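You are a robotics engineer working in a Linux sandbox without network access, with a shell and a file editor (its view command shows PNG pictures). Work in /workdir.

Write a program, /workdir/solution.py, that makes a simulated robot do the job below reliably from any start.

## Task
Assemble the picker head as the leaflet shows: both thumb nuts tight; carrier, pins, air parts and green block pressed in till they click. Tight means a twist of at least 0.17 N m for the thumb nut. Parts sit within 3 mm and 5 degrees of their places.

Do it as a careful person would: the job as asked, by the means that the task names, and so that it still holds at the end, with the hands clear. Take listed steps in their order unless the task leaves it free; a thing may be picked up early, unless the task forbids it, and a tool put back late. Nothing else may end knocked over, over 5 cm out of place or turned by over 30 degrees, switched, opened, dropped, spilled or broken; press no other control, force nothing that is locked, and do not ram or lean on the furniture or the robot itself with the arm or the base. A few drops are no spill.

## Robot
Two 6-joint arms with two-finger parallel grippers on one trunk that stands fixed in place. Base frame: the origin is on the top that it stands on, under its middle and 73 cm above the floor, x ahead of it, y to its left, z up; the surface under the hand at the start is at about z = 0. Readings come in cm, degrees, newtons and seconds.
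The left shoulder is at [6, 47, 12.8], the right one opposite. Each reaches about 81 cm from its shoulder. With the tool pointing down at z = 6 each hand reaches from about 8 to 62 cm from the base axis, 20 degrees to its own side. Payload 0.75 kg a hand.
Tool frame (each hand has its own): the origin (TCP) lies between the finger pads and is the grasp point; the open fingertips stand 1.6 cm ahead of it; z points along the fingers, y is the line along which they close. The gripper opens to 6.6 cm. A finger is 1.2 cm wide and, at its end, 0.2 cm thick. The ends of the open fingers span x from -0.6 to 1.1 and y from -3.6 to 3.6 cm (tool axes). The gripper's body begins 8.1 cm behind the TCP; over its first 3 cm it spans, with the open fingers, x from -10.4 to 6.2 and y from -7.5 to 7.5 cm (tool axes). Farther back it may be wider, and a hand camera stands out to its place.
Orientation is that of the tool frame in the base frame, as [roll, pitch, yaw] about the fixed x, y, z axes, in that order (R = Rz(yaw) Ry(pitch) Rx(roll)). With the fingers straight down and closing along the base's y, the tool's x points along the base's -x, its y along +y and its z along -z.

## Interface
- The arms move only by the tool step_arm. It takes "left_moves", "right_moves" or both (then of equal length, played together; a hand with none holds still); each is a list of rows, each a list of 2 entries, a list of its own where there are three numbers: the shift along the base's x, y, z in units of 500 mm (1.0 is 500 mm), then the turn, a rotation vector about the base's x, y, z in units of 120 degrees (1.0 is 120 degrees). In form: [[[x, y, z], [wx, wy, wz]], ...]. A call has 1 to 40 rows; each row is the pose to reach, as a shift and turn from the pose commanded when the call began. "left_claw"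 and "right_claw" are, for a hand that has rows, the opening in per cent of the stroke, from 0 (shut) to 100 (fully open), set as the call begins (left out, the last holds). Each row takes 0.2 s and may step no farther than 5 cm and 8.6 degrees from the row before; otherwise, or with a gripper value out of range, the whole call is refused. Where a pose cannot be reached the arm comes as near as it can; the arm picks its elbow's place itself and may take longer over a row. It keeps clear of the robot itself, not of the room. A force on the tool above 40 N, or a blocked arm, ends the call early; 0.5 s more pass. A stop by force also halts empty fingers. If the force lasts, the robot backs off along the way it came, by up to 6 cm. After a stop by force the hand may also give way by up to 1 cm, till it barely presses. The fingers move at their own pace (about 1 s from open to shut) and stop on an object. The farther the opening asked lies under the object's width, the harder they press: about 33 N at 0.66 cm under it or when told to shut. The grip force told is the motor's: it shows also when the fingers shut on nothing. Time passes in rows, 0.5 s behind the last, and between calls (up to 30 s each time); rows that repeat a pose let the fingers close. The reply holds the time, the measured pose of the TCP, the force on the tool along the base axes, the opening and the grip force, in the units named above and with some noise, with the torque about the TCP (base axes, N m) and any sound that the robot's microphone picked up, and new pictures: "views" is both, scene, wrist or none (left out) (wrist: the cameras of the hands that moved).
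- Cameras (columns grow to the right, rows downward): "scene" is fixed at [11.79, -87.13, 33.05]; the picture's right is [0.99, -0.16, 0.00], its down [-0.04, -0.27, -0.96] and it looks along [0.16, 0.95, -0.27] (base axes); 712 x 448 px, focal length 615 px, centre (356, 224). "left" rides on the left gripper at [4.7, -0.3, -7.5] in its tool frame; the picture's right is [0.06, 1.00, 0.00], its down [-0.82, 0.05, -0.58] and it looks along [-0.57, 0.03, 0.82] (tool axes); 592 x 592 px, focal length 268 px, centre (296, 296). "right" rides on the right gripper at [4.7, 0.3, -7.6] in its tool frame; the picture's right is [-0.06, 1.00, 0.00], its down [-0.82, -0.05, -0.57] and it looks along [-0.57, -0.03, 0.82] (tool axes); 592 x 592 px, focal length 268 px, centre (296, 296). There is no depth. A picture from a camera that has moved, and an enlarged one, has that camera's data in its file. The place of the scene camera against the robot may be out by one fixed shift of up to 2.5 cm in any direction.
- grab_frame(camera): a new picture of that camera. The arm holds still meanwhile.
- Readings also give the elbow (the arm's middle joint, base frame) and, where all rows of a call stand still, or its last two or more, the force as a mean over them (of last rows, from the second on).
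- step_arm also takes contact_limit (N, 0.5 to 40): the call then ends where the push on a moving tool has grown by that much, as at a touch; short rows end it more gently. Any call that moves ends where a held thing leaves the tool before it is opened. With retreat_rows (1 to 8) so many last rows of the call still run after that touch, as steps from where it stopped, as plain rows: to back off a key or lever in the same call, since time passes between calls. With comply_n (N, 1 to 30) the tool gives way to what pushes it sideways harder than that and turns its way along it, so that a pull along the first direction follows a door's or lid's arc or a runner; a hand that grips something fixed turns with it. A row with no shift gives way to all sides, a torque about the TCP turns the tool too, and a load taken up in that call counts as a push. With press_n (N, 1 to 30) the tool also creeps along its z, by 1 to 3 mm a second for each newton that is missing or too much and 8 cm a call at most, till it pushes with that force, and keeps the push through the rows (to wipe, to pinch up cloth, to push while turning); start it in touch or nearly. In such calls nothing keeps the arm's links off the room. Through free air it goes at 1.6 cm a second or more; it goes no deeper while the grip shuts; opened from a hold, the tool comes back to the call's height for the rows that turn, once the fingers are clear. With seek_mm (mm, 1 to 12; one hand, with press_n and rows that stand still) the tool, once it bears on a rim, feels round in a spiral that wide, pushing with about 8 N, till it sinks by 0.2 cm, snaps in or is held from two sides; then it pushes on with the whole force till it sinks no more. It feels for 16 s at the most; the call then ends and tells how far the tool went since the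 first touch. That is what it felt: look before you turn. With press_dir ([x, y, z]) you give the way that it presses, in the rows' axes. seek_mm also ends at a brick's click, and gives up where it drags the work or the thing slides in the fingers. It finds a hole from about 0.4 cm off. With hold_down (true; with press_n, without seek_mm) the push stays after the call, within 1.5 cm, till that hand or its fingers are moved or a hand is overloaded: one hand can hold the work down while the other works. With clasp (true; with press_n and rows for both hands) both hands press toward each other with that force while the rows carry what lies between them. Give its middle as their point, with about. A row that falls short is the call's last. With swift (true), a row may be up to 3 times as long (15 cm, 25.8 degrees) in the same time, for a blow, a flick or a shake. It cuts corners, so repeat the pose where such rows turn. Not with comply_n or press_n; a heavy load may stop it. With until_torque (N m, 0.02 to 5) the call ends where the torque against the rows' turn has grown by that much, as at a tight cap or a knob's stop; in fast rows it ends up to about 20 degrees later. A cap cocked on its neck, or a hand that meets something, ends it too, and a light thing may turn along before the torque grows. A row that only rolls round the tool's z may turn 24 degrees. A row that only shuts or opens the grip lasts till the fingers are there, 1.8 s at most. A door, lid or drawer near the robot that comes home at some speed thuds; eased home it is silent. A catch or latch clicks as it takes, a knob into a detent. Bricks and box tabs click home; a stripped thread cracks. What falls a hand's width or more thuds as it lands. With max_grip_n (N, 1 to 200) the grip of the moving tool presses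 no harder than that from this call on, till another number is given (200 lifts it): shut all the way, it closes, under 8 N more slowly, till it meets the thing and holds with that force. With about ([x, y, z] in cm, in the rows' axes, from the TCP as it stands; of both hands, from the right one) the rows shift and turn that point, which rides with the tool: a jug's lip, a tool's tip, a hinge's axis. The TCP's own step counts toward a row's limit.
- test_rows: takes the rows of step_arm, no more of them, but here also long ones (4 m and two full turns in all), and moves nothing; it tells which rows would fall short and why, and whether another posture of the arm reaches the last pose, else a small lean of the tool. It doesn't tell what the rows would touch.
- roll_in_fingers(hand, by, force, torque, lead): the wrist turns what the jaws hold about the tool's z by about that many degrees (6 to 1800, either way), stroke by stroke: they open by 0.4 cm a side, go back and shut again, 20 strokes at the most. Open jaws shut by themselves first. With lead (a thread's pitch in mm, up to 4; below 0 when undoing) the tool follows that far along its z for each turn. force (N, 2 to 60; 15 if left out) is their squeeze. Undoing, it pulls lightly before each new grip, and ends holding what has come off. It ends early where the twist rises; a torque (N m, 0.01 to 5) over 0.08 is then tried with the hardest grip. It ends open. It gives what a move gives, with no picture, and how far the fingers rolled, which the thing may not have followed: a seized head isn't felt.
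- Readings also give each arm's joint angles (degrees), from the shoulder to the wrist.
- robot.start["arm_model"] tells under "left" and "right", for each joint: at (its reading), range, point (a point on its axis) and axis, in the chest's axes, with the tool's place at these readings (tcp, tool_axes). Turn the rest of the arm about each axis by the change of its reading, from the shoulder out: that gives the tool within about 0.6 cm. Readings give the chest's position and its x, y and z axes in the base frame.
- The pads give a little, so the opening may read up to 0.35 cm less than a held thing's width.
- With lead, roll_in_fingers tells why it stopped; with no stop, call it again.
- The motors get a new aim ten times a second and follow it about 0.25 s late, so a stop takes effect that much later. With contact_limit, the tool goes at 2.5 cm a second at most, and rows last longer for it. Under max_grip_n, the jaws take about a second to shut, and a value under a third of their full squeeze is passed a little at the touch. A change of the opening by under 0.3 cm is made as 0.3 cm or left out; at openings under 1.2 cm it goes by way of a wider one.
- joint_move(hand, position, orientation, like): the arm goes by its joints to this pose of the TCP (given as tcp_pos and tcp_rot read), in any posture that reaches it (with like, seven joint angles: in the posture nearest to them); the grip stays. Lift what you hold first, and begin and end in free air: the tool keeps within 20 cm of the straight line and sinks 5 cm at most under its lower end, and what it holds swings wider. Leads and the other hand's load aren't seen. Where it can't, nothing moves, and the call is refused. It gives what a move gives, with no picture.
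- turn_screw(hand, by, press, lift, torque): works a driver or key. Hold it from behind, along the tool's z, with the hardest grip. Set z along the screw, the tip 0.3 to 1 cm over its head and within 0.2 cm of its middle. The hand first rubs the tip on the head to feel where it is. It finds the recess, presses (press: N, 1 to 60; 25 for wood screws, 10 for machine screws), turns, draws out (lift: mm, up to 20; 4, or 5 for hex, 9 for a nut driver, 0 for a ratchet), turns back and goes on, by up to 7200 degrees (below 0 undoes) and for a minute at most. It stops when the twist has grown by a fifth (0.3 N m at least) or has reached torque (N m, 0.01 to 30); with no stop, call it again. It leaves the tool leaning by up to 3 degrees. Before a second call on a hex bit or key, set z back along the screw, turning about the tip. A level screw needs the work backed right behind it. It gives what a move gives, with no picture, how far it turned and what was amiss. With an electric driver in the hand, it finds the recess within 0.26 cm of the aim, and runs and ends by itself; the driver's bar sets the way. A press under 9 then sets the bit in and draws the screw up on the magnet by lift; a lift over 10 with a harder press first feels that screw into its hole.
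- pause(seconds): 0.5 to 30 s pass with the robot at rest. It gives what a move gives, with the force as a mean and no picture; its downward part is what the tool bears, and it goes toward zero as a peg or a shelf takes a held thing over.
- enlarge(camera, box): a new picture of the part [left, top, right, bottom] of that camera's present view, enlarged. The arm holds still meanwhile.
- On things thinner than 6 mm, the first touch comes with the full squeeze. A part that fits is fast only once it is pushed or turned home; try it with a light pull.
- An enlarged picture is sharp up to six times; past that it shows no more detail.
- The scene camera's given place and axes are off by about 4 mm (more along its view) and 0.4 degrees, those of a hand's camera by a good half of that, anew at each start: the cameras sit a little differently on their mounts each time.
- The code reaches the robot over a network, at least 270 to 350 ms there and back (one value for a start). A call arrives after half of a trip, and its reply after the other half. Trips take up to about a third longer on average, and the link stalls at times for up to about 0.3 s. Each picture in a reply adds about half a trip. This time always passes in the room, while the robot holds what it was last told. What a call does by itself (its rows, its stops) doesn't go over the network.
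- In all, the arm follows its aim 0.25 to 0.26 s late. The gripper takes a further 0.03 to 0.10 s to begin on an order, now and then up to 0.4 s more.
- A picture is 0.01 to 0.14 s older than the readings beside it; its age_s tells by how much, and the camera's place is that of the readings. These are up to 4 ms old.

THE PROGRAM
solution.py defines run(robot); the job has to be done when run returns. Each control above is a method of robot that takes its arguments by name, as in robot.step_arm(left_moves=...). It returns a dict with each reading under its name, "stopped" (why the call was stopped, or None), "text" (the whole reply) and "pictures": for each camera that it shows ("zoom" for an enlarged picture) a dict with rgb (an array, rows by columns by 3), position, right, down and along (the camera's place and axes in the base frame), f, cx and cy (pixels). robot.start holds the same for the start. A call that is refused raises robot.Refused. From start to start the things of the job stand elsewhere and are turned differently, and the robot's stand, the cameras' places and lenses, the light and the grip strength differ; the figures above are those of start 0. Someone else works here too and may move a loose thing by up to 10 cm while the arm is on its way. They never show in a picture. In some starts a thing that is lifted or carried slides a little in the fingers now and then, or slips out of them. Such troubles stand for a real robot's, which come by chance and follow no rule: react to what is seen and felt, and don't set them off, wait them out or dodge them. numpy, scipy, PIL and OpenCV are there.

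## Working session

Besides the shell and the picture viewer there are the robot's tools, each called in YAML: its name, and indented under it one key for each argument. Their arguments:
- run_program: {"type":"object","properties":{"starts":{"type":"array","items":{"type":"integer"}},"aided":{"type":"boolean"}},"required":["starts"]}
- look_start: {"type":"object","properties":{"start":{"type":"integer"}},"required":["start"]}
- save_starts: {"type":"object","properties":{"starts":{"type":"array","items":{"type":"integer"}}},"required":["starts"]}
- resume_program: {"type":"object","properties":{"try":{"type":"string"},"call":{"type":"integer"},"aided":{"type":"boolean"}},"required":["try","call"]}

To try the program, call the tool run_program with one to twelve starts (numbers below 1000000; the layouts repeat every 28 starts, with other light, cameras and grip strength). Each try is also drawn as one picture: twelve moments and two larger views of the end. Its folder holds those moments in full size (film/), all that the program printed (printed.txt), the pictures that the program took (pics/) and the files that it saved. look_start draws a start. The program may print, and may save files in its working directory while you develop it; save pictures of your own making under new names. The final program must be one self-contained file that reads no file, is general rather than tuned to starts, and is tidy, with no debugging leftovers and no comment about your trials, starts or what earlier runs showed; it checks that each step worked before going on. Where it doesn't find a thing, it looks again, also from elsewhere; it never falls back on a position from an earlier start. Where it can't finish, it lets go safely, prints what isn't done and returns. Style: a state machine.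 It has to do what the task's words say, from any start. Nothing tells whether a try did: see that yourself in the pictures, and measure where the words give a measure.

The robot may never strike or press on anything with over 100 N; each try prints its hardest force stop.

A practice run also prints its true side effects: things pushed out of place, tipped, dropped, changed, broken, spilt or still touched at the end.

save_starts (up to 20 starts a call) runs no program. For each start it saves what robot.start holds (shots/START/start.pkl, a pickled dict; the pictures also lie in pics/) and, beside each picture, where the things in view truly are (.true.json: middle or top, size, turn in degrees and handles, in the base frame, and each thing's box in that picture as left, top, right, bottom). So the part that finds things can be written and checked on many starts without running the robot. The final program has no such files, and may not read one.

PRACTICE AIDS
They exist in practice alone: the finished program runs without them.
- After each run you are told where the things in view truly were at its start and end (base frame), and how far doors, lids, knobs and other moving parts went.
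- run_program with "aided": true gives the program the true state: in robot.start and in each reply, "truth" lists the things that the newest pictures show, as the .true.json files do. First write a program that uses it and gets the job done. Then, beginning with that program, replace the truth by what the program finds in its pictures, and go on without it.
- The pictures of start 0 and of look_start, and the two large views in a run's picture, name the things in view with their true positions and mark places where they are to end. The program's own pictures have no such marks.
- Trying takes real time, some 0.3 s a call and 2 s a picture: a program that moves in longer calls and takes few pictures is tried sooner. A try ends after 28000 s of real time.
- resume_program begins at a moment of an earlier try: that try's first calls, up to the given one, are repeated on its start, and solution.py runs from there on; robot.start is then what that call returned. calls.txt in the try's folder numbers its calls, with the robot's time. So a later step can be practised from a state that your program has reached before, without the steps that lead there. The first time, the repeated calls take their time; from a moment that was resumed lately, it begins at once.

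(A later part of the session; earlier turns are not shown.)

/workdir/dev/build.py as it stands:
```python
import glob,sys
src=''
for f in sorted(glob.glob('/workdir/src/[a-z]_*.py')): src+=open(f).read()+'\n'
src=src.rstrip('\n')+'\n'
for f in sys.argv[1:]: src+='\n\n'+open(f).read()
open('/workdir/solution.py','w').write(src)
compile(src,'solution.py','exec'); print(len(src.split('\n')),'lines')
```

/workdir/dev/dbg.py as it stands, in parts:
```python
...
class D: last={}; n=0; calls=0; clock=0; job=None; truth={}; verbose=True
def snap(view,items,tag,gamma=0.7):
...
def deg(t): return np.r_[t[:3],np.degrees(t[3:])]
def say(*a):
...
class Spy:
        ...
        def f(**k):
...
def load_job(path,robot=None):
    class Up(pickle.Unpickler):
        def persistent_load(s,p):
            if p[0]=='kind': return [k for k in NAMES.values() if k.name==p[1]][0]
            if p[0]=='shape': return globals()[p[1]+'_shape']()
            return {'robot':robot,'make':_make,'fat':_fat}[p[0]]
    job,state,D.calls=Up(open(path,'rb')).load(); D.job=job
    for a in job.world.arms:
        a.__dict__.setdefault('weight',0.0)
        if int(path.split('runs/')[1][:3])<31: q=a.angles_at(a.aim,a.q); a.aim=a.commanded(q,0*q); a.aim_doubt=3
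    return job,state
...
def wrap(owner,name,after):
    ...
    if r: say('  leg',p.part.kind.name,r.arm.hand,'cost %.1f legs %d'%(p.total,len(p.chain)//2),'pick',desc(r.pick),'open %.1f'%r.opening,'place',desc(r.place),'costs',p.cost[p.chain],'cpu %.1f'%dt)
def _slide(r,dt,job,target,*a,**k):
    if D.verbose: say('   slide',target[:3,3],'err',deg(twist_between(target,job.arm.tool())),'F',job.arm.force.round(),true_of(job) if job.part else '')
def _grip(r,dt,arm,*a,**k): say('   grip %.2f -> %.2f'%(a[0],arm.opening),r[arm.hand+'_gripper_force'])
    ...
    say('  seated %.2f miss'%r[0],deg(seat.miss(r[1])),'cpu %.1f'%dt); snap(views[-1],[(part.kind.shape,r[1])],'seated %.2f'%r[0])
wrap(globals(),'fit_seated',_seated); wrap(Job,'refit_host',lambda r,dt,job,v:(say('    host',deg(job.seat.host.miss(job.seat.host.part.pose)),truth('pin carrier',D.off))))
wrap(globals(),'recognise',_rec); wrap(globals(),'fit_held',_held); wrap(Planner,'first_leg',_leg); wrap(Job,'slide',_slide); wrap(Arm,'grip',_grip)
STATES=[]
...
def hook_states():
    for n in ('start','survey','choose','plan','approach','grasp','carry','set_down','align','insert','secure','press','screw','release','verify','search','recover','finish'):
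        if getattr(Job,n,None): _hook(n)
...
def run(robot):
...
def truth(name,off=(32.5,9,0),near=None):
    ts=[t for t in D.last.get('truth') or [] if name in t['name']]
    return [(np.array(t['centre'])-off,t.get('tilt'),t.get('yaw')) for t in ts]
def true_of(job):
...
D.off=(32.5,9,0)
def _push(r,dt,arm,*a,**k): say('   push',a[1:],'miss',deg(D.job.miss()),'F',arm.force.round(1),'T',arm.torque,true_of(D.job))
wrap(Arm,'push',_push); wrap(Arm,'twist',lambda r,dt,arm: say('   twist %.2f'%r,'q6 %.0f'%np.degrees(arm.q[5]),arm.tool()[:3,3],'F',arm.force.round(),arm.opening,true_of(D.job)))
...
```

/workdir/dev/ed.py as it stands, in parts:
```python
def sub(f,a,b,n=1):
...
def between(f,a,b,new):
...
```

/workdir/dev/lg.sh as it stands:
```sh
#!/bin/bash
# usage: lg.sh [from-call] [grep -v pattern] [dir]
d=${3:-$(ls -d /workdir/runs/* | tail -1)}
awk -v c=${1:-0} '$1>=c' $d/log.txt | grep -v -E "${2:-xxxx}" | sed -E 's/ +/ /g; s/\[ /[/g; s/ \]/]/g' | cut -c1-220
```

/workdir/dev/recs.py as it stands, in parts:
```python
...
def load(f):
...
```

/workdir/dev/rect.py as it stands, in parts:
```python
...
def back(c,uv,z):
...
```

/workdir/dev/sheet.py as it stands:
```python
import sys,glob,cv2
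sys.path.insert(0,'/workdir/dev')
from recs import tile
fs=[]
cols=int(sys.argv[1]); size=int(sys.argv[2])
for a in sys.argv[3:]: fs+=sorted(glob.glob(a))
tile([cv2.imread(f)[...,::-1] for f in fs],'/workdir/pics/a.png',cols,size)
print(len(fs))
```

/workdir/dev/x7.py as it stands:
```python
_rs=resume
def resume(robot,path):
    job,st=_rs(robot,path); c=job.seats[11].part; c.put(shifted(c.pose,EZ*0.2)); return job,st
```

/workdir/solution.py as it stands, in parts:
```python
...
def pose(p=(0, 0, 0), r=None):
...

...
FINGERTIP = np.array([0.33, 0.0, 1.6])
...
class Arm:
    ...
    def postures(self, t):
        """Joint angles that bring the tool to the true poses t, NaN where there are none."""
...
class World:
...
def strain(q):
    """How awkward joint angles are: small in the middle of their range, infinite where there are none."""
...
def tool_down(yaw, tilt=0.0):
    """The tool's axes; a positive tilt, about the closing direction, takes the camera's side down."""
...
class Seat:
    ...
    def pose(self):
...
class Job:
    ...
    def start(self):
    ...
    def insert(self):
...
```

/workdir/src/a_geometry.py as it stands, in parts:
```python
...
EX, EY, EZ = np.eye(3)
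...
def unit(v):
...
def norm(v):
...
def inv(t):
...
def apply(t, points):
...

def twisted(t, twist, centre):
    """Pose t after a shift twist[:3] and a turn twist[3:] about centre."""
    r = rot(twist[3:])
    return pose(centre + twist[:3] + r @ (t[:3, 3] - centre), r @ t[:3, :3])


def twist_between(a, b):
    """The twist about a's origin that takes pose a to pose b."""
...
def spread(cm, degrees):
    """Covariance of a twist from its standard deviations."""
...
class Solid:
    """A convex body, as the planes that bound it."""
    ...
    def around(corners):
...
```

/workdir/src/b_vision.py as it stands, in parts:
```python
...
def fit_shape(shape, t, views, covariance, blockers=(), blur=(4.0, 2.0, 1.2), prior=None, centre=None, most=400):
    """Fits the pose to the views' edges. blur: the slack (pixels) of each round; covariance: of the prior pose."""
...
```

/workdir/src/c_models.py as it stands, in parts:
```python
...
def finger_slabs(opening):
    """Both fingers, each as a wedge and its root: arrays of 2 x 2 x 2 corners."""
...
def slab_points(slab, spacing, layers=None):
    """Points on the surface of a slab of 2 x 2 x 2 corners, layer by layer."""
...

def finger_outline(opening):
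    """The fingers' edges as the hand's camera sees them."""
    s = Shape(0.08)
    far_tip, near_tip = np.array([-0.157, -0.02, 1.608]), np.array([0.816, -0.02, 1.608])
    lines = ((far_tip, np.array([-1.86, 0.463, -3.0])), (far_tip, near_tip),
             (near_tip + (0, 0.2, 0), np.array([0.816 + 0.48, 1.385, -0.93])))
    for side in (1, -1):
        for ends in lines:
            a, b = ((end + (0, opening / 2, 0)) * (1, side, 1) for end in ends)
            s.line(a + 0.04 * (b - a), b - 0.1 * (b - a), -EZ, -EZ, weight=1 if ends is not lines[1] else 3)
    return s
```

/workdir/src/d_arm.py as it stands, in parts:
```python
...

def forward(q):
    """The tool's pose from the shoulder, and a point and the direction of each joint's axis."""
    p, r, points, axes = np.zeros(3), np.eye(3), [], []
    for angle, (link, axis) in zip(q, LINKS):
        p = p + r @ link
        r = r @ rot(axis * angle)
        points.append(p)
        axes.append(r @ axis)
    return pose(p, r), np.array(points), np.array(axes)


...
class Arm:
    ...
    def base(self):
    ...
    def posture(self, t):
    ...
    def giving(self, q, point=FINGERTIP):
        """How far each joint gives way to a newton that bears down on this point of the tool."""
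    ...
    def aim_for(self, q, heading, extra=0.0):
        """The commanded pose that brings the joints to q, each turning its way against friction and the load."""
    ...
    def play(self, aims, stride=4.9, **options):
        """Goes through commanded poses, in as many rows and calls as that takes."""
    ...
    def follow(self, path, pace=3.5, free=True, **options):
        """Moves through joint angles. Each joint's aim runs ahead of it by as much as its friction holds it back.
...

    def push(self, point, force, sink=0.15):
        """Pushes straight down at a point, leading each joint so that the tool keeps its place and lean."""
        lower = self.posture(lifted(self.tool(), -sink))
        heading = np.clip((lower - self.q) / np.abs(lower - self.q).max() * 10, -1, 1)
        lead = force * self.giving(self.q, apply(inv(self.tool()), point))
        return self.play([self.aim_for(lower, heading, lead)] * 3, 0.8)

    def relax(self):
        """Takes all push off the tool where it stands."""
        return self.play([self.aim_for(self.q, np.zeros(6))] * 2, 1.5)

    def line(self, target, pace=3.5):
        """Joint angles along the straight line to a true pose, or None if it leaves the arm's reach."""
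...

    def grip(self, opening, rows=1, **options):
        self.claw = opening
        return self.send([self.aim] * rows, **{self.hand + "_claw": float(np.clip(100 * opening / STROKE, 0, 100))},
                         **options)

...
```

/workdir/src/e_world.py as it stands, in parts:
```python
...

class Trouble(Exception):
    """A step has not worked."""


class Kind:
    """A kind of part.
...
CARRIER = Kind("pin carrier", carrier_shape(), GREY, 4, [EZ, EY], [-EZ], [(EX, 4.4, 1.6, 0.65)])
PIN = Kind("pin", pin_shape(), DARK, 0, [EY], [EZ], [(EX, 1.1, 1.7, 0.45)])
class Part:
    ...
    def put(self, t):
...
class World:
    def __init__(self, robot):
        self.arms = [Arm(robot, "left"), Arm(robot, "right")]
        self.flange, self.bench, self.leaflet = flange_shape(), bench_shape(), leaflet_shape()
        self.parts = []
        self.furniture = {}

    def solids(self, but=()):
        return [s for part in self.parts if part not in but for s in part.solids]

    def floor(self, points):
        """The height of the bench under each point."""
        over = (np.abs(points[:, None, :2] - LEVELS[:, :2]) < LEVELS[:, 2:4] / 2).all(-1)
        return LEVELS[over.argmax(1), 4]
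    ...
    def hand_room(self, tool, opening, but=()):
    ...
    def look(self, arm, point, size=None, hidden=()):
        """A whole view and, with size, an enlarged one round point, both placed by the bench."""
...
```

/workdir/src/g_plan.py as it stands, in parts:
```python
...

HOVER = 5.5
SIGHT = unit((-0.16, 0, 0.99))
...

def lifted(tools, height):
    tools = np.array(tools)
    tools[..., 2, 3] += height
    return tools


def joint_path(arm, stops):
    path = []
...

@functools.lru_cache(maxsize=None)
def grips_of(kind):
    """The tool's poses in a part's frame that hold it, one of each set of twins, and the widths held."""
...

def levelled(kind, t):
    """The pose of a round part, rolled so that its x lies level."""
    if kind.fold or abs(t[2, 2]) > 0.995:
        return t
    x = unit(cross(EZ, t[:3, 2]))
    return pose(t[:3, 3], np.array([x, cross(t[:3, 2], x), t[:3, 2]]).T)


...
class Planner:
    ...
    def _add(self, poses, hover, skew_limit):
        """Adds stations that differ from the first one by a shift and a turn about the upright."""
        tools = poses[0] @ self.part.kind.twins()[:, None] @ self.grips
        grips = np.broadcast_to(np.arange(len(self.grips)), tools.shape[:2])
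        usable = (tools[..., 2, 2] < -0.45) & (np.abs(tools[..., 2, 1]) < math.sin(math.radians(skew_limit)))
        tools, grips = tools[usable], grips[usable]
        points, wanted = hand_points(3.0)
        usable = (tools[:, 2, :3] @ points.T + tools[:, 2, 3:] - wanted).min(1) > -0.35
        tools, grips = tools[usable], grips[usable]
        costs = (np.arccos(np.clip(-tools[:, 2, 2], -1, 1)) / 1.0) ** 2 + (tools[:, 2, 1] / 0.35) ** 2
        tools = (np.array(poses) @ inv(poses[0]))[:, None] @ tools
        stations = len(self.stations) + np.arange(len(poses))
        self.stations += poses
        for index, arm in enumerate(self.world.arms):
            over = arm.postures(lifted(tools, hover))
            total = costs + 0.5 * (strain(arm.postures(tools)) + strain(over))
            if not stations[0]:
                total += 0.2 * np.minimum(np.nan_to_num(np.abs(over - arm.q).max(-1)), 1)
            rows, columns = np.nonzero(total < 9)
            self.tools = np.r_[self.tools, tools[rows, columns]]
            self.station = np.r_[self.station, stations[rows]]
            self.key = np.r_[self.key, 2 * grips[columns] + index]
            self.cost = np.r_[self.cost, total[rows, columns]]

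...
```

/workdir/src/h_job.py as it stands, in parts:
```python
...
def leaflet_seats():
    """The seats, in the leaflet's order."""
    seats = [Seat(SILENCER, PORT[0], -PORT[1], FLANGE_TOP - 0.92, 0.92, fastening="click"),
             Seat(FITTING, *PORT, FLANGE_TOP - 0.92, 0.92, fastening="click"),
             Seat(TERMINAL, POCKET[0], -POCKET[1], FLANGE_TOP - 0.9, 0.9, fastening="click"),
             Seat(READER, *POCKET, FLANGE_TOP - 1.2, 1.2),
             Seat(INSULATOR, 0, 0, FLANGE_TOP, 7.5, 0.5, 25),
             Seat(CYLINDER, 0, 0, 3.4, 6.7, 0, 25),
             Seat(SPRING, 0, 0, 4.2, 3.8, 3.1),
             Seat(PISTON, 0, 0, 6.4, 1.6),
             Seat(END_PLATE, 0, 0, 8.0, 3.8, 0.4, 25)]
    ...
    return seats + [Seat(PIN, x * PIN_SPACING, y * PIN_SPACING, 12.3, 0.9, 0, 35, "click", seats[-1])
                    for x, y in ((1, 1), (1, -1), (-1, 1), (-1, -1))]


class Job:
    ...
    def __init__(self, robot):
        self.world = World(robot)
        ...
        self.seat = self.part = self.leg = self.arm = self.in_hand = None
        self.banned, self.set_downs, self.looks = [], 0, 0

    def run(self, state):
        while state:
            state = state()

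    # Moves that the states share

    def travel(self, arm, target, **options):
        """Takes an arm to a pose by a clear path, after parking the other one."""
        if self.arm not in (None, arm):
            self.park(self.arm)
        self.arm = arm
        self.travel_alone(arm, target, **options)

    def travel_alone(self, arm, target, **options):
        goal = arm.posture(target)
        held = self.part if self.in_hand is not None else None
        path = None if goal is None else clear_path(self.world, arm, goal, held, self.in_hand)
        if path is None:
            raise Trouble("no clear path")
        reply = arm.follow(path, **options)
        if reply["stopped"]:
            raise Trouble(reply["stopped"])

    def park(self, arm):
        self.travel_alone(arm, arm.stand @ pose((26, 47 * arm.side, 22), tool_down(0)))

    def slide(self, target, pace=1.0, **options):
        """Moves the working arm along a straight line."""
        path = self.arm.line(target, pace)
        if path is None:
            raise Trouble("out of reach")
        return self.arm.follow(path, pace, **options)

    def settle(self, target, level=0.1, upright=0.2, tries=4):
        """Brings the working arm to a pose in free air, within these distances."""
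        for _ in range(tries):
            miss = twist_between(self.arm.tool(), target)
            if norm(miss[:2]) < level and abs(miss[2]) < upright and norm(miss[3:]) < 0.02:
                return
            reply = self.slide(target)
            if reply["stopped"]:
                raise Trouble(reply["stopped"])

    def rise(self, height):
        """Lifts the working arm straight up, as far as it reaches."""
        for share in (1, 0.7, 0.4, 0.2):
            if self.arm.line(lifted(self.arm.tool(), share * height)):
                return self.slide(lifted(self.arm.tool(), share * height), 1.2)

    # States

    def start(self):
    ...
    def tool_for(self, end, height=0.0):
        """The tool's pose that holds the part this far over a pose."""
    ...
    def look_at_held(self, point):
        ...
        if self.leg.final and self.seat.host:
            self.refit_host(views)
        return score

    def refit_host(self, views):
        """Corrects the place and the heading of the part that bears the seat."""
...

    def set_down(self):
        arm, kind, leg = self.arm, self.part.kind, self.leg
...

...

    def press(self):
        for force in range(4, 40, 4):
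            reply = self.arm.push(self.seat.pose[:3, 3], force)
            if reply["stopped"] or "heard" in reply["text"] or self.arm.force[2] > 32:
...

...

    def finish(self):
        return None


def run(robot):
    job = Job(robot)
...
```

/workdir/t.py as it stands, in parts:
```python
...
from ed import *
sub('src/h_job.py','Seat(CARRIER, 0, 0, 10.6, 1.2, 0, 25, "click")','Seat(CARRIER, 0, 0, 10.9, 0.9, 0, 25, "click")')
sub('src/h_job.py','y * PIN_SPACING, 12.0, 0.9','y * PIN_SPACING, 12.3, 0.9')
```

```bash
cd /workdir; cat dev/tools.py; cat > dev/h1.py <<'E'
import sys,pickle; sys.path.insert(0,'/workdir/dev')
import subprocess; subprocess.run('python dev/build.py dev/dbg.py',shell=True)
exec(open('/workdir/solution.py').read())
class R: start=pickle.load(open('shots/1/start.pkl','rb'))
w=World(R)
for X,Y in ((32.5,9),(32.5,4),(37.5,-1),(42.5,9),(42.5,-6),(32.5,-6)):
    print(X,Y)
    for arm in w.arms[:1]:
        arm.stand=pose((-X,-Y,0))
        for yaw in (0,90,180,270):
            for sg in (-1,1):
                out=[]
                for lean in (45,55,65,75,85):
                    axes=tool_down(yaw,sg*lean); t=pose(np.array([0,0,12.5])-axes@FINGERTIP,axes)
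                    q=arm.postures(t); q2=arm.postures(t@pose((0,0,-5)))
                    out.append('%.1f/%.1f'%(strain(q),strain(q2)))
                    if lean==65: qq=np.degrees(q).round()
                if any('inf' not in o for o in out): print('  ',arm.hand,'z',axes[:,2].round(1),'cam up' if sg<0 else 'cam dn',out,qq)
E
python dev/h1.py
```

```text
import sys,glob,os
sys.path.insert(0,'/workdir/dev')
for f in sorted(glob.glob('/workdir/src/[a-z]_*.py')): exec(compile(open(f).read(),f,'exec'))
from recs import *
import json
np.set_printoptions(precision=3,suppress=True,linewidth=170)
def cam(f):
    c=json.load(open(f.replace('.png','.json'))); c['rgb']=cv2.imread(f)[...,::-1].copy(); return c
def draw(view,items,scale=1,blockers=(),gamma=0.7,crop=None):
    im=(255*(view.rgb/255.)**gamma).astype(np.uint8)
    if scale!=1: im=cv2.resize(im,None,fx=scale,fy=scale,interpolation=cv2.INTER_CUBIC)
    cols=[(255,0,255),(0,255,255),(255,255,0),(255,60,60)]
    for k,(sh,t) in enumerate(items):
        px=outline_of(sh,t,view,blockers,1500)[1]
        for u,v in (px+0.5)*scale-0.5:
            im[min(int(round(v)),im.shape[0]-1),min(int(round(u)),im.shape[1]-1)]=cols[k%4]
            if scale>1 or 1: cv2.circle(im,(int(round(u*8)),int(round(v*8))),5,cols[k%4],-1,cv2.LINE_8,3)
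    return im
2018 lines
32.5 9
   left z [ 1.   0.  -0.1] cam dn ['0.0/0.0', '0.0/0.0', '0.0/0.0', '0.0/0.0', '0.0/0.0'] [ -79.   17.  109.   75.   67. -121.]
   left z [-0.  -1.  -0.1] cam up ['0.0/0.0', '0.0/0.0', '0.0/0.0', '0.0/0.0', '0.0/0.0'] [-35.   8. 125. -93.  48. -54.]
   left z [ 1.  -0.  -0.1] cam up ['0.0/0.0', '0.0/0.0', '0.0/0.0', '0.0/0.0', '0.0/0.0'] [-80.  18. 110.  75.  67.  58.]
   left z [-0.  -1.  -0.1] cam dn ['0.0/0.0', '0.0/0.0', '0.0/0.0', '0.0/0.0', '0.0/0.0'] [-35.   8. 124. -92.  48. 124.]
32.5 4
   left z [ 1.   0.  -0.1] cam dn ['0.0/0.0', '0.0/0.0', '0.0/0.0', '0.0/0.0', '0.0/0.0'] [ -81.   25.   97.   72.   70. -116.]
   left z [-0.  -1.  -0.1] cam up ['0.0/0.0', '0.0/0.0', '0.0/0.0', '0.0/0.0', '0.1/0.0'] [-41.  13. 118. -95.  43. -57.]
   left z [ 1.  -0.  -0.1] cam up ['0.0/0.0', '0.0/0.0', '0.0/0.0', '0.0/0.0', '0.0/0.0'] [-81.  25.  97.  73.  70.  63.]
   left z [-0.  -1.  -0.1] cam dn ['0.0/0.0', '0.0/0.0', '0.0/0.0', '0.0/0.0', '0.1/0.0'] [-42.  12. 117. -94.  43. 121.]
37.5 -1
   left z [ 1.   0.  -0.1] cam dn ['0.0/0.0', '0.0/0.0', '0.0/0.0', '0.0/0.0', '0.0/0.0'] [ -76.   35.   79.   71.   68. -107.]
   left z [-0.  -1.  -0.1] cam up ['0.0/0.0', '0.0/0.0', '0.0/0.0', '0.0/0.0', '0.1/0.0'] [-42.  23. 100. -89.  42. -67.]
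   left z [ 1.  -0.  -0.1] cam up ['0.0/0.0', '0.0/0.0', '0.0/0.0', '0.0/0.0', '0.0/0.0'] [-76.  35.  79.  72.  68.  72.]
   left z [-0.  -1.  -0.1] cam dn ['0.0/0.0', '0.0/0.0', '0.0/0.0', '0.0/0.0', '0.1/0.0'] [-42.  23.  99. -88.  42. 112.]
42.5 9
   left z [ 1.   0.  -0.1] cam dn ['0.0/0.0', '0.0/0.0', '0.0/0.0', '0.0/0.0', '0.0/0.0'] [ -66.   22.  102.   80.   57. -115.]
   left z [-0.  -1.  -0.1] cam up ['0.0/0.0', '0.0/0.0', '0.0/0.0', '0.0/0.0', '0.0/0.0'] [-27.  21. 104. -82.  55. -63.]
   left z [ 1.  -0.  -0.1] cam up ['0.0/0.0', '0.0/0.0', '0.0/0.0', '0.0/0.0', '0.0/0.0'] [-66.  22. 102.  80.  57.  64.]
   left z [-0.  -1.  -0.1] cam dn ['0.0/0.0', '0.0/0.0', '0.0/0.0', '0.0/0.0', '0.0/0.0'] [-27.  21. 104. -82.  55. 115.]
42.5 -6
   left z [ 1.   0.  -0.1] cam dn ['0.6/0.5', '0.1/0.0', '0.0/0.0', '0.0/0.0', '0.0/0.0'] [-72.  48.  54.  68.  69. -94.]
   left z [-0.  -1.  -0.1] cam up ['0.0/0.0', '0.0/0.0', '0.0/0.0', '0.0/0.0', '0.0/0.0'] [-42.  35.  80. -79.  43. -80.]
   left z [ 1.  -0.  -0.1] cam up ['0.5/0.4', '0.0/0.0', '0.0/0.0', '0.0/0.0', '0.0/0.0'] [-72.  48.  55.  68.  69.  85.]
   left z [-0.  -1.  -0.1] cam dn ['0.0/0.0', '0.0/0.0', '0.0/0.0', '0.0/0.0', '0.0/0.0'] [-43.  35.  79. -78.  43.  98.]
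32.5 -6
   left z [ 1.   0.  -0.1] cam dn ['0.0/0.0', '0.0/0.0', '0.0/0.0', '0.0/0.0', '0.0/0.0'] [ -82.   43.   64.   68.   76. -103.]
   left z [-0.  -1.  -0.1] cam up ['0.0/0.0', '0.0/0.0', '0.0/0.0', '0.0/0.0', '0.3/0.2'] [-51.  24. 100. -94.  34. -67.]
   left z [ 1.  -0.  -0.1] cam up ['0.0/0.0', '0.0/0.0', '0.0/0.0', '0.0/0.0', '0.0/0.0'] [-83.  43.  65.  68.  76.  76.]
   left z [-0.  -1.  -0.1] cam dn ['0.0/0.0', '0.0/0.0', '0.0/0.0', '0.0/0.0', '0.3/0.2'] [-52.  23.  99. -92.  34. 111.]
```

```bash
cd /workdir; python - <<'E'
import sys; sys.path.insert(0,'dev')
from ed import *
import re
# hand solids
between('src/c_models.py','@functools.lru_cache(maxsize=None)\ndef hand_points','def finger_outline','''def body_slabs():
    """The gripper's body, its camera, its wrist and the box on its back."""
    slabs = [[[[(x, y, z) for x in xs] for y in ys] for z in zs] for xs, ys, zs in (
        ((-2.0, 2.0), (-7.5, 7.5), (-8.1, -10.5)), ((2.0, 6.2), (-0.9, 0.9), (-7.5, -11.0)),
        ((-3.5, 3.5), (-3.5, 3.5), (-10.5, -24.0)))]
    box = (((-10.4, -8.2), (-12.0, -10.2)), ((-6.8, -10.6), (-8.4, -12.6)))
    return list(np.array(slabs + [[[[(x, y, z) for x, z in ends] for y in (-2.1, 2.1)] for ends in box]]))


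def hand_solids(tool, opening):
    return [Solid.around(apply(tool, slab.reshape(-1, 3))) for slab in finger_slabs(opening) + body_slabs()]


@functools.lru_cache(maxsize=None)
def hand_points(opening):
    """Points on the gripper's surface, each with the room that it should be given."""
    slabs = finger_slabs(opening)
    points = [slab_points(wedge, 0.5, (0, 0.06, 0.13, 0.2, 0.28, 0.37)) for wedge in slabs[::2]]
    points += [slab_points(wedge, 0.9, (0.48, 0.6, 0.73, 0.86, 0.99)) for wedge in slabs[::2]]
    points = np.vstack(points + [slab_points(slab, 1.4) for slab in slabs[1::2] + body_slabs()])
    return points, np.interp(-points[:, 2], (-1.6, 0, 4, 9), (0.03, 0.12, 0.4, 0.8))


''')
# Trouble and moves into the arm
sub('src/e_world.py','''class Trouble(Exception):
    """A step has not worked."""


''','')
sub('src/d_arm.py','''def forward(q):''','''class Trouble(Exception):
    """A step has not worked."""


def forward(q):''')
sub('src/g_plan.py','''def lifted(tools, height):
    tools = np.array(tools)
    tools[..., 2, 3] += height
    return tools


''','')
sub('src/a_geometry.py','''def twisted(t, twist''','''def lifted(poses, height):
    poses = np.array(poses)
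    poses[..., 2, 3] += height
    return poses


def twisted(t, twist''')
between('src/h_job.py','    def slide(self','    # States','')
sub('src/d_arm.py','''    def grip(self, opening''','''    def slide(self, target, pace=1.0, **options):
        """Moves along a straight line."""
        path = self.line(target, pace)
        if path is None:
            raise Trouble("out of reach")
        return self.follow(path, pace, **options)

    def settle(self, target, level=0.1, upright=0.2, tries=4):
        """Comes to a pose in free air, within these distances."""
        for _ in range(tries):
            miss = twist_between(self.tool(), target)
            if norm(miss[:2]) < level and abs(miss[2]) < upright and norm(miss[3:]) < 0.02:
                return
            reply = self.slide(target)
            if reply["stopped"]:
                raise Trouble(reply["stopped"])

    def rise(self, height):
        """Goes straight up, as far as the arm reaches."""
        for share in (1, 0.7, 0.4, 0.2):
            if self.line(lifted(self.tool(), share * height)):
                return self.slide(lifted(self.tool(), share * height), 1.2)

    def grip(self, opening''')
s=open('src/h_job.py').read()
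s=re.sub(r'self\.(slide|settle|rise)\(',r'self.arm.\1(',s)
open('src/h_job.py','w').write(s)
between('src/d_arm.py','    def push(self','    def relax','''    def push(self, point, force, over=None, sink=0.15):
        """Pushes straight down at a point, leading each joint so that the tool keeps its lean.

        The tool is drawn sideways toward the pose over, if one is given.
        """
        tool = self.tool()
        lower = self.posture(lifted(tool, -sink))
        if lower is None:
            raise Trouble("out of reach")
        heading = np.clip((lower - self.q) / np.abs(lower - self.q).max() * 10, -1, 1)
        lead = force * self.giving(self.q, apply(inv(tool), point))
        if over is not None:
            lead += 1.5 * np.nan_to_num(self.postures(lifted(over, tool[2, 3] - over[2, 3])) - self.q)
        return self.play([self.aim_for(lower, heading, lead)] * 3, 0.8)

''')
sub('src/e_world.py','''        self.furniture = {}

    def solids(self, but=()):
        return [s for part in self.parts if part not in but for s in part.solids]''','''        self.furniture = {}
        self.helper, self.helper_solids = None, []

    def free_arms(self):
        return [arm for arm in self.arms if arm is not self.helper]

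    def solids(self, but=()):
        return self.helper_solids + [s for part in self.parts if part not in but for s in part.solids]''')
sub('src/g_plan.py','''        for index, arm in enumerate(self.world.arms):
            over''','''        for arm in self.world.free_arms():
            over''')
sub('src/g_plan.py','2 * grips[columns] + index]','2 * grips[columns] + self.world.arms.index(arm)]')
sub('src/g_plan.py','''def levelled(kind, t):''','''def steadying_grip(world, arm, host):
    """The tool's pose that holds the carrier by two sides, lying low and coming from the arm's own side."""
    options = []
    for yaw in range(0, 360, 90):
        for lean in (82, 74, 66):
            axes = tool_down(yaw, -lean)
            tip = host.pose[:3, 3] + 0.4 * EZ - 0.3 * unit(axes[:, 2] * (1, 1, 0))
            tool = pose(tip - axes @ FINGERTIP, axes)
            cost = strain(arm.postures([tool, tool @ pose(-BACK_OFF * EZ)])).sum() + arm.side * axes[1, 2] - lean / 50
            if world.hand_room(tool, 5.6, [host]) > 0:
                options.append((cost, tool))
    cost, tool = min(options, key=lambda option: option[0], default=(np.inf, None))
    if cost > 8:
        raise Trouble("the carrier cannot be steadied")
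    return tool


def levelled(kind, t):''')
sub('src/g_plan.py','HOVER = 5.5','HOVER, BACK_OFF = 5.5, 4.5')
sub('src/h_job.py','''        self.banned, self.set_downs, self.looks = [], 0, 0
        return self.plan

''','''        self.banned, self.set_downs, self.looks = [], 0, 0
        return self.steady if self.seat.host else self.plan

    def steady(self):
        """The hand that is farther from the pin holds the carrier, which would tip on its rod under the push."""
        world, host = self.world, self.seat.host
        arm = max(world.arms, key=lambda each: norm(each.base()[:3, 3] - self.part.pose[:3, 3]))
        if world.helper is not arm:
            self.free_helper()
            self.travel(arm, steadying_grip(world, arm, host.part) @ pose(-BACK_OFF * EZ))
            arm.grip(6.2)
            self.refit(host.part, world.look(arm, host.part.pose[:3, 3], 8))
            tool = steadying_grip(world, arm, host.part)
            arm.settle(tool @ pose(-2.5 * EZ), 0.2, 0.2)
            arm.settle(tool, 0.12, 0.15)
            arm.grip(0, 3)
            world.helper, self.arm = arm, None
        self.level(host)
        return self.plan

    def level(self, seat):
        """Turns the carrier level and square with the hand that holds it."""
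        world, part, arm = self.world, seat.part, self.world.helper
        world.helper_solids = []
        for _ in range(4):
            self.refit(part, world.look(arm, part.pose[:3, 3], 8))
            miss = seat.miss(part.pose) * (1, 1, 0, 1, 1, 1)
            if norm(miss[:3]) < 0.15 and math.degrees(norm(miss[3:])) < 1.5:
                break
            before = arm.tool()
            arm.slide(twisted(before, -miss, part.pose[:3, 3]))
            part.put(arm.tool() @ inv(before) @ part.pose)
        world.helper_solids = hand_solids(arm.tool(), arm.opening)

    def free_helper(self):
        world, arm = self.world, self.world.helper
        if arm:
            world.helper, world.helper_solids = None, []
            arm.grip(6.0, 2)
            arm.slide(arm.tool() @ pose(-BACK_OFF * EZ))
            self.park(arm)

''')
between('src/h_job.py','    def refit_host','    def set_down','''    def refit(self, part, views):
        """Corrects the pose of the carrier, which sways and tips on its rod."""
        blockers = self.world.solids([part])
        per_cm = views[-1].f / norm(views[-1].pose[:3, 3] - part.pose[:3, 3])
        blur = np.maximum(np.array([0.2, 0.14, 0.09, 0.06, 0.04, 0.03]) * per_cm, 1.3)
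        fit = max((fit_shape(part.kind.shape, part.pose, views[-1:], spread((0.2, 0.2, 0.05), 4), blockers, blur[first:])
                   for first in (0, 3)), key=lambda f: f.score)
        if fit.score > 0.4:
            part.put(fit.pose)
        return fit

''')
sub('src/h_job.py','self.refit_host(views)','self.refit(self.seat.host.part, views)')
sub('src/h_job.py','reply = self.arm.push(self.seat.pose[:3, 3], force)','reply = self.arm.push(self.seat.pose[:3, 3], force, over)')
sub('src/h_job.py','''    def press(self):
''','''    def press(self):
        over = self.tool_for(self.seat.pose) if self.seat.kind in (CARRIER, PIN) else None
''')
sub('src/h_job.py','''    def finish(self):
''','''    def finish(self):
        if self.world.helper:
            self.level(self.seats[-1].host)
        self.free_helper()
''')
sub('src/h_job.py','for x, y in ((1, 1), (1, -1), (-1, 1), (-1, -1))]','for x, y in ((1, 1), (-1, 1), (1, -1), (-1, -1))]')
# dbg
sub('dev/dbg.py','''def _slide(r,dt,job,target,*a,**k):
    if D.verbose: say('   slide',target[:3,3],'err',deg(twist_between(target,job.arm.tool())),'F',job.arm.force.round(),true_of(job) if job.part else '')''','''def _slide(r,dt,arm,target,*a,**k):
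    if D.verbose: say('   slide',arm.hand[0],target[:3,3],'err',deg(twist_between(target,arm.tool())),'F',arm.force.round(),true_of(D.job) if D.job.part else '')''')
sub('dev/dbg.py',"wrap(Job,'slide',_slide)","wrap(Arm,'slide',_slide)")
sub('dev/dbg.py',"""wrap(Job,'refit_host',lambda r,dt,job,v:(say('    host',deg(job.seat.host.miss(job.seat.host.part.pose)),truth('pin carrier',D.off))))""","""wrap(Job,'refit',lambda r,dt,job,p,v:(say('    host %.2f'%r.score,deg(job.seats[11].miss(p.pose)),truth('pin carrier',D.off)),snap(v[-1],[(p.kind.shape,r.pose)],'host %.2f'%r.score)))""")
sub('dev/dbg.py',"'F',arm.force.round(1),'T',arm.torque,true_of(D.job))","'F',arm.force.round(1),true_of(D.job),truth('pin carrier',D.off))")
sub('dev/dbg.py',"'survey','choose','plan'","'survey','choose','steady','plan'")
sub('dev/dbg.py',"""    for a in job.world.arms:
""","""    job.world.__dict__.setdefault('helper',None); job.world.__dict__.setdefault('helper_solids',[])
    for a in job.world.arms:
""")
sub('dev/dbg.py',"(np.array(t['centre'])-off,t.get('tilt'),t.get('yaw')) for t in ts]","((np.array(t['centre'])-off).round(1),t.get('tilt'),t.get('yaw')) for t in ts]")
E
dev/go.sh 034_start1/st/0561_choose.pkl "state=='choose' and job.seat is job.seats[13]" dev/x7.py
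```

```text
2121 lines
```

resume_program:
  try: "034_start1"
  call: 561
  aided: true

```text
start 1: the program crashed; ended at 1552 s after 73 calls; force stops 0; side effects: head hub is still touched; head pin is still touched; picture: runs/037_start1/film.png
truly, at the start (base frame, cm): insulating plate middle [37.8, 30.5, 2.0], turned -90.0 degrees; cylinder block middle [21.0, 30.5, 3.1], turned -90.0 degrees; return spring middle [7.3, 3.4, 1.1], turned 7.0 degrees; brass piston middle [18.1, 7.3, 3.5], turned 90.0 degrees; end plate middle [29.4, 30.5, 2.0], turned -90.0 degrees; code reader middle [47.2, -19.6, 1.2], turned 3.0 degrees; thumb nut middle [13.1, 20.8, 0.8], turned 100.0 degrees; thumb nut middle [16.5, -13.6, 1.6], turned -24.0 degrees; pin carrier middle [25.4, -13.8, 2.0], turned -65.0 degrees; gripper pin middle [38.5, -8.0, 3.6], turned -90.0 degrees; gripper pin middle [38.5, -11.0, 3.6], turned -90.0 degrees; gripper pin middle [38.5, -14.0, 3.6], turned -90.0 degrees; gripper pin middle [38.5, -17.0, 3.6], turned -90.0 degrees; air fitting middle [22.1, -20.9, 1.5], turned 137.0 degrees; air silencer middle [18.4, -21.6, 1.5], turned -160.0 degrees; terminal block middle [14.3, -2.6, 1.1], turned 180.0 degrees
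truly, at the end (base frame, cm): insulating plate middle [32.5, 9.1, 3.0], turned -90.0 degrees; cylinder block middle [32.5, 9.1, 5.7], turned -90.0 degrees; brass piston middle [32.5, 9.1, 9.2], turned -20.0 degrees; end plate middle [32.5, 9.0, 8.4], turned -90.0 degrees; code reader middle [35.1, 17.1, 4.0], turned 90.0 degrees; thumb nut middle [32.5, 13.5, 9.6], turned 31.0 degrees; pin carrier middle [32.5, 9.1, 12.1], turned 0.0 degrees; gripper pin middle [33.7, 10.4, 14.7], turned -98.0 degrees; gripper pin middle [31.1, 10.5, 17.3], turned -39.0 degrees; gripper pin middle [38.5, -14.0, 3.6], turned -90.0 degrees; gripper pin middle [38.5, -17.0, 3.6], turned -90.0 degrees; air fitting middle [28.9, 16.8, 3.5], turned 123.0 degrees; terminal block middle [35.1, 0.8, 3.3], turned -90.0 degrees; head flange middle [32.5, 9.0, 5.5], turned -90.0 degrees; picker parts board middle [29.0, 9.0, 1.1], turned -90.0 degrees; leaflet middle [56.1, 14.9, 13.3], turned -95.0 degrees
Traceback (most recent call last):
  File "solution.py", line 2114, in run
    state=state()
  File "solution.py", line 2077, in g
    return f(s)
  File "solution.py", line 1893, in align
    self.arm.settle(self.tool_for(seat.pose, seat.entry + 0.8), 0.2, 0.3, 2)
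    ~~~~~~~~~~~~~~~^^^^^^^^^^^^^^^^^^^^^^^^^^^^^^^^^^^^^^^^^^^^^^^^^^^^^^^^^
  File "solution.py", line 1007, in settle
    reply = self.slide(target)
  File "solution.py", line 2046, in g
    t=time.process_time(); r=f(*a,**k); after(r,time.process_time()-t,*a,**k); return r
                             ~^^^^^^^^
  File "solution.py", line 998, in slide
    raise Trouble("out of reach")
<run_path>.Trouble: out of reach
```

```bash
cd /workdir; dev/lg.sh 549 "xxx" | sed 's/array//g' | cut -c1-200
```

```text
 561 0s CHOOSE pin carrier
 561 0s STEADY pin
 564 1424s grip 6.20 -> 6.13 0.0
 566 1424s localise 0.84 n 345 corr [-0.05 0.08 0.02 0.16 -0.04 -0.01]
 566 1424s host 0.80 [0.02 -0.04 0.06 -1.35 1.09 -1.36] [(([0. , 0.1, 12.1]), 2, -1.0)]
 567 1429s slide l [0.02 4.37 12.76] err [0.19 -0.2 0.13 -0.15 -10.33 -1.4] F [1. -2. -1.] TRUE-est [0. 0. 0.] tilt 0 yaw -90.0
 568 1431s slide l [0.02 4.37 12.76] err [0.14 -0.02 0.15 -0.24 -3.99 -0.53] F [3. -0. -2.] TRUE-est [0. 0. 0.] tilt 0 yaw -90.0
 569 1433s slide l [0.02 4.37 12.76] err [0.02 -0.05 0.07 0.01 -2.01 -0.36] F [-1. -0. -1.] TRUE-est [0. 0. 0.] tilt 0 yaw -90.0
 570 1435s slide l [0.02 4.37 12.76] err [0.1 -0.01 -0. 0.14 -1.19 0.11] F [3. 0. -5.] TRUE-est [0. 0. 0.] tilt 0 yaw -90.0
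 571 1437s slide l [0.02 1.89 12.41] err [-0.06 0. 0.23 -0.01 -1.05 -0.25] F [-1. 0. -1.] TRUE-est [0. 0. 0.] tilt 0 yaw -90.0
 572 1439s slide l [0.02 1.89 12.41] err [-0.09 0.03 0.12 -0.15 -0.66 -0.32] F [3. -2. -4.] TRUE-est [0. 0. 0.] tilt 0 yaw -90.0
 573 1441s grip 0.00 -> 4.35 32.6
 575 1441s localise 0.89 n 260 corr [-0. 0.05 -0.02 -0.03 0.03 -0.09]
 575 1441s host 0.76 [-0.08 0.07 0.05 -1.22 0.36 -1.42] [(([-0.1, 0.1, 12.1]), 2, -1.0)]
 576 1444s slide l [-0.02 1.95 12.49] err [-0.04 0.05 -0. -0.06 -0.37 -0.25] F [3. -2. 1.] TRUE-est [0. 0. 0.] tilt 0 yaw -90.0
 578 1444s localise 0.89 n 284 corr [0.01 0.01 -0. -0.02 -0.04 0.04]
 578 1444s host 0.73 [-0.03 0.06 0.05 -0.08 -0.49 -0.1] [(([0. , 0.1, 12.1]), 1, 0.0)]
 578 1444s PLAN pin
 578 1444s leg pin right cost 1.5 legs 1 pick [5.92 -17.28 4.21] z[0.13 0.48 -0.87] x[-0.23 -0.84 -0.5] open 2.6 place [1.05 1.06 15.22] z[0.26 0.43 -0.86] x[-0.43 -0.75 -0.5] costs [0.44 1.04] cpu 0.
 578 1444s APPROACH pin
 581 1450s localise 0.78 n 412 corr [-0.01 -0.02 -0. 0.02 0. 0.1]
 581 1450s recognise pin 0.78 [5.86 -17.44 4.28] z[-0.01 -0.06 1.] x[0.39 -0.92 -0.05] cpu 0.6
 581 1450s PLAN pin
 581 1450s leg pin right cost 1.4 legs 1 pick [5.75 -17.74 4.87] z[0.2 0.51 -0.83] x[-0.32 -0.77 -0.55] open 2.6 place [1.05 1.06 15.22] z[0.26 0.43 -0.86] x[-0.43 -0.75 -0.5] costs [0.37 1.04] cpu 0.
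 581 1450s GRASP pin
 582 1454s grip 2.60 -> 2.54 0.0
 583 1456s slide r [5.75 -17.74 6.87] err [-0.16 -0.09 0.19 0.16 -0.07 0.58] F [-2. -2. -0.] TRUE-est [0.14 0.44 -0.68] tilt 0 yaw -90.0
 584 1458s slide r [5.75 -17.74 6.87] err [0.01 -0.06 0. -0.14 -0.3 0.16] F [-2. -3. -2.] TRUE-est [0.14 0.44 -0.68] tilt 0 yaw -90.0
 585 1460s slide r [5.75 -17.74 5.57] err [0.09 -0.04 0.06 -0.14 -0.08 0.13] F [-3. -4. -2.] TRUE-est [0.14 0.44 -0.68] tilt 0 yaw -90.0
 586 1462s slide r [5.75 -17.74 4.87] err [0.02 -0.06 -0.13 -0.21 -0.03 -0.13] F [4. 4. -0.] TRUE-est [0.14 0.44 -0.68] tilt 0 yaw -90.0
 587 1464s slide r [5.75 -17.74 4.87] err [-0.1 0.07 0.05 0.34 -0. 0.05] F [7. 5. 1.] TRUE-est [0.14 0.44 -0.68] tilt 0 yaw -90.0
 588 1465s grip 0.00 -> 0.95 32.7
 589 1468s slide r [5.65 -17.72 8.89] err [-0.03 0.09 0.2 0.14 -0.29 0.31] F [0. 1. 1.] TRUE-est [0.15 0.41 -0.69] tilt 3 yaw -90.0
 589 1468s CARRY pin
 592 1472s localise 0.70 n 242 corr [-0.05 -0.07 0.03 -0.05 -0.02 -0.04]
 592 1472s held 0.87 change [-0.04 -0.01 0.75 15.2 5.15 18.1] cpu 0.2
 592 1472s host 0.66 [0.02 0.16 -0.03 -2.03 -1.54 -1.28] [(([0. , 0.1, 12.1]), 1, 0.0)]
 592 1472s miss [0.09 0.22 3.98 -4.02 0.95 -0.14] TRUE-est [-0.02 0.02 -0.09] tilt 4 yaw -98.0
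 592 1472s ALIGN pin
 593 1476s slide r [0.83 0.76 17.4] err [0.14 0.15 -0.03 0.27 0.08 0.03] F [7. 13. 4.] TRUE-est [-0.07 -0.02 -0.08] tilt 3 yaw -98.0
 594 1478s slide r [0.83 0.76 17.4] err [-0.08 0.02 0.4 0.23 0. 0.06] F [-6. -12. -6.] TRUE-est [-0.05 0.01 -0.11] tilt 3 yaw -98.0
 596 1478s localise 0.72 n 166 corr [-0.06 -0.05 0.03 -0.02 0. 0.01]
 596 1478s held 0.88 change [-0.01 -0. 0.03 -2.45 0.41 -3.33] cpu 0.2
 596 1478s host 0.64 [-0.06 0.1 0.03 -0.66 -0.85 -0.78] [(([0. , 0.1, 12.1]), 1, 0.0)]
 596 1478s miss [-0.06 0.11 2.04 -1.34 -0.56 -0.01] TRUE-est [-0.01 0.03 -0.02] tilt 3 yaw -98.0
 597 1481s slide r [0.76 0.6 17.48] err [0.03 0.04 -0.29 -0.12 0.23 -0.16] F [4. 9. 1.] TRUE-est [-0. -0. -0.09] tilt 3 yaw -99.0
 599 1481s localise 0.60 n 275 corr [0. -0.02 -0.01 -0.07 0.01 -0.01]
 599 1481s held 0.86 change [-0. -0. 0.02 2.61 -0.96 3.98] cpu 0.2
 599 1481s host 0.63 [-0.04 0.11 0.06 -0.44 0.3 0.06] [(([0. , 0.1, 12.1]), 1, 0.0)]
 599 1481s miss [-0.01 0.01 1.37 0.32 -1.09 0.01] TRUE-est [-0.01 0.01 -0.07] tilt 3 yaw -99.0
 599 1481s INSERT pin
 600 1485s slide r [0.83 0.62 16.22] err [0.08 0.03 0.28 0.38 -0.25 -0.17] F [-6. -11. 2.] TRUE-est [-0.01 -0.02 -0.09] tilt 2 yaw -98.0
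 600 1485s PRESS pin
 601 1486s push (4, ([[-0.43, -0.86, 0.25, 0.83],
 [-0.7 , 0.5 , 0.52, 0.62],
 [-0.57, 0.05, -0.82, 15.82],
 [0. , 0. , 0. , 1.]])) miss [0.03 0.01 0.5 0.08 -0.14 0.] F [-5.2 -10.8 4.4] TRUE-est [0.05 0.01 -0.1] tilt 2 yaw -98.0 [(([-0.1, 0.1, 12.1]), 1, 0.0)]
 602 1488s ! step_arm None | heard: snap
 602 1488s push (8, ([[-0.43, -0.86, 0.25, 0.83],
 [-0.7 , 0.5 , 0.52, 0.62],
 [-0.57, 0.05, -0.82, 15.82],
 [0. , 0. , 0. , 1.]])) miss [0.02 -0.01 0.01 -0.09 -0.03 0.] F [0.5 1. 11.3] TRUE-est [0.06 0.03 -0.01] tilt 3 yaw -98.0 [(([-0.1, 0.1, 12.1]), 1, 0.0)]
 603 1490s RELEASE pin
 605 1492s grip 1.80 -> 1.84 0.0
 606 1495s slide r [0.88 0.64 21.37] err [0.06 0.02 -0.26 -0.14 -0.08 -0.04] F [6. 13. 4.] TRUE-est [-0.02 0.01 -0.05] tilt 1 yaw -98.0
 606 1495s VERIFY pin
 608 1495s localise 0.73 n 252 corr [-0.03 -0.04 -0.01 -0.03 0.05 -0.03]
 608 1495s seated 0.91 miss [0.03 -0.02 0.12 0.93 0.98 -0.01] cpu 0.1
 608 1495s verify TRUE-est [0.08 0.02 0.] tilt 1 yaw -98.0
 608 1495s CHOOSE pin
 608 1495s STEADY pin
 610 1495s localise 0.78 n 279 corr [0.01 0.02 -0.01 -0.01 -0.07 0.03]
 610 1495s host 0.77 [-0.02 0.07 0.04 -0.12 -0.22 -0.51] [(([0. , 0.1, 12.1]), 1, 0.0)]
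 610 1495s PLAN pin
 610 1495s leg pin right cost 1.6 legs 1 pick [6. -19.26 3.99] z[-0. -0.38 -0.92] x[-0. -0.92 0.38] open 2.6 place [-1.8 0.81 14.96] z[0.28 0.27 -0.92] x[0.66 0.65 0.38] costs [0.31 1.32] cpu 0.0
 610 1495s APPROACH pin
 613 1502s localise 0.75 n 439 corr [0.06 -0.01 0.07 -0.08 -0.05 0.04]
 613 1502s recognise pin 0.62 [7.89 -18.99 2.04] z[0.13 -0.85 -0.52] x[0.98 0.18 -0.05] cpu 0.6
 613 1502s PLAN pin
 613 1502s leg pin right cost 9.4 legs 2 pick [8.43 -18.67 3.35] z[-0.56 0.37 -0.74] x[0.13 -0.85 -0.52] open 2.6 place [-12.13 -27.15 2.53] z[0. 0. -1.] x[-0.98 0.17 0.] costs [2.28 0.11 3.86 1.16] c
 613 1502s APPROACH pin
 616 1511s localise 0.78 n 365 corr [-0.02 0.03 -0.1 0.13 0.04 0.06]
 616 1511s recognise pin 0.52 [7.68 -18.94 2.31] z[-0.16 0.99 0.01] x[-0.87 -0.13 -0.47] cpu 1.1
 616 1511s PLAN pin
 616 1511s leg pin right cost 8.5 legs 2 pick [8.01 -19.12 3.42] z[-0.26 -0.03 -0.97] x[0.16 -0.99 -0.01] open 2.6 place [-12.78 -27.04 2.53] z[0. 0. -1.] x[0.98 -0.17 0.] costs [1.38 0.11 3.86 1.17] 
 616 1511s APPROACH pin
 619 1519s localise 0.79 n 314 corr [0.01 -0.03 -0.05 -0.07 -0.06 -0.02]
 619 1519s recognise pin 0.71 [6.23 -20.21 4.27] z[0.26 -0.2 0.95] x[0.94 -0.17 -0.29] cpu 1.0
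 619 1519s PLAN pin
 619 1519s leg pin right cost 1.3 legs 1 pick [5.66 -19.76 4.81] z[0.15 -0.12 -0.98] x[0.77 -0.61 0.19] open 2.6 place [-2.02 0.91 14.86] z[0.44 0.24 -0.86] x[0.75 0.43 0.5] costs [0.14 1.17] cpu 0.0
 619 1519s APPROACH pin
 622 1525s localise 0.70 n 327 corr [0. -0.01 0.02 0.02 0.01 0.03]
 622 1525s recognise pin 0.81 [5.91 -19.98 3.32] z[0.01 0. 1.] x[0.99 0.14 -0.01] cpu 1.4
 622 1525s PLAN pin
 622 1525s leg pin right cost 2.6 legs 1 pick [5.18 -19.89 3.71] z[0.37 -0.05 -0.93] x[0.92 -0.11 0.38] open 2.6 place [-1.8 0.81 14.96] z[0.28 0.27 -0.92] x[0.66 0.65 0.38] costs [1.32 1.3] cpu 0.4
 622 1525s GRASP pin
 623 1529s grip 2.60 -> 2.62 0.1
 624 1532s slide r [5.18 -19.89 5.71] err [-0.1 0.11 -0. 0.19 -0.29 0.15] F [5. 6. 1.] TRUE-est [0.09 -0.02 0.28] tilt 0 yaw -91.0
 625 1534s slide r [5.18 -19.89 5.71] err [0. 0.03 -0.05 0.13 0.02 0.01] F [-2. -3. -3.] TRUE-est [0.09 -0.02 0.28] tilt 0 yaw -91.0
 626 1536s slide r [5.18 -19.89 4.41] err [0.07 -0.03 -0.22 -0.23 0.01 0.04] F [2. 3. -1.] TRUE-est [0.09 -0.02 0.28] tilt 0 yaw -91.0
 627 1538s slide r [5.18 -19.89 3.71] err [-0.03 -0.09 0.16 0.04 -0.22 -0.12] F [-1. -3. 0.] TRUE-est [0.09 -0.02 0.28] tilt 0 yaw -91.0
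 628 1540s slide r [5.18 -19.89 3.71] err [-0.03 -0.08 0.17 0.17 0.07 -0.19] F [-4. -6. -2.] TRUE-est [0.09 -0.02 0.28] tilt 0 yaw -91.0
 629 1542s slide r [5.18 -19.89 3.71] err [-0.01 -0.05 0.17 0.16 -0.03 -0.19] F [-2. -4. -2.] TRUE-est [0.09 -0.02 0.28] tilt 0 yaw -91.0
 630 1543s grip 0.00 -> 0.97 33.0
 631 1546s slide r [5.15 -19.91 7.9] err [0.13 0.14 0.14 0.1 -0.13 0.12] F [4. 5. -0.] TRUE-est [-0.04 0.06 0.24] tilt 1 yaw -90.0
 631 1546s CARRY pin
 634 1550s localise 0.77 n 198 corr [-0.01 -0.06 -0.17 -0.08 0.05 0.05]
 634 1550s held 0.56 change [-0.09 -0.03 0.08 -0.66 1.65 1.82] cpu 0.1
 634 1550s host 0.78 [-0.04 0.01 0.06 -2.69 3.24 0.14] [(([0. , 0.1, 12.1]), 1, 0.0)]
 634 1550s miss [-0.26 0.02 2.42 2.75 -4.08 0.04] TRUE-est [0.01 0.11 0.26] tilt 1 yaw -39.0
 634 1550s ALIGN pin
```

```bash
cd /workdir; python dev/sheet.py 4 400 "runs/037_start1/dbg/05[678][168]*.jpg" "runs/037_start1/dbg/0599*" "runs/037_start1/dbg/06*"
```

```text
13
```

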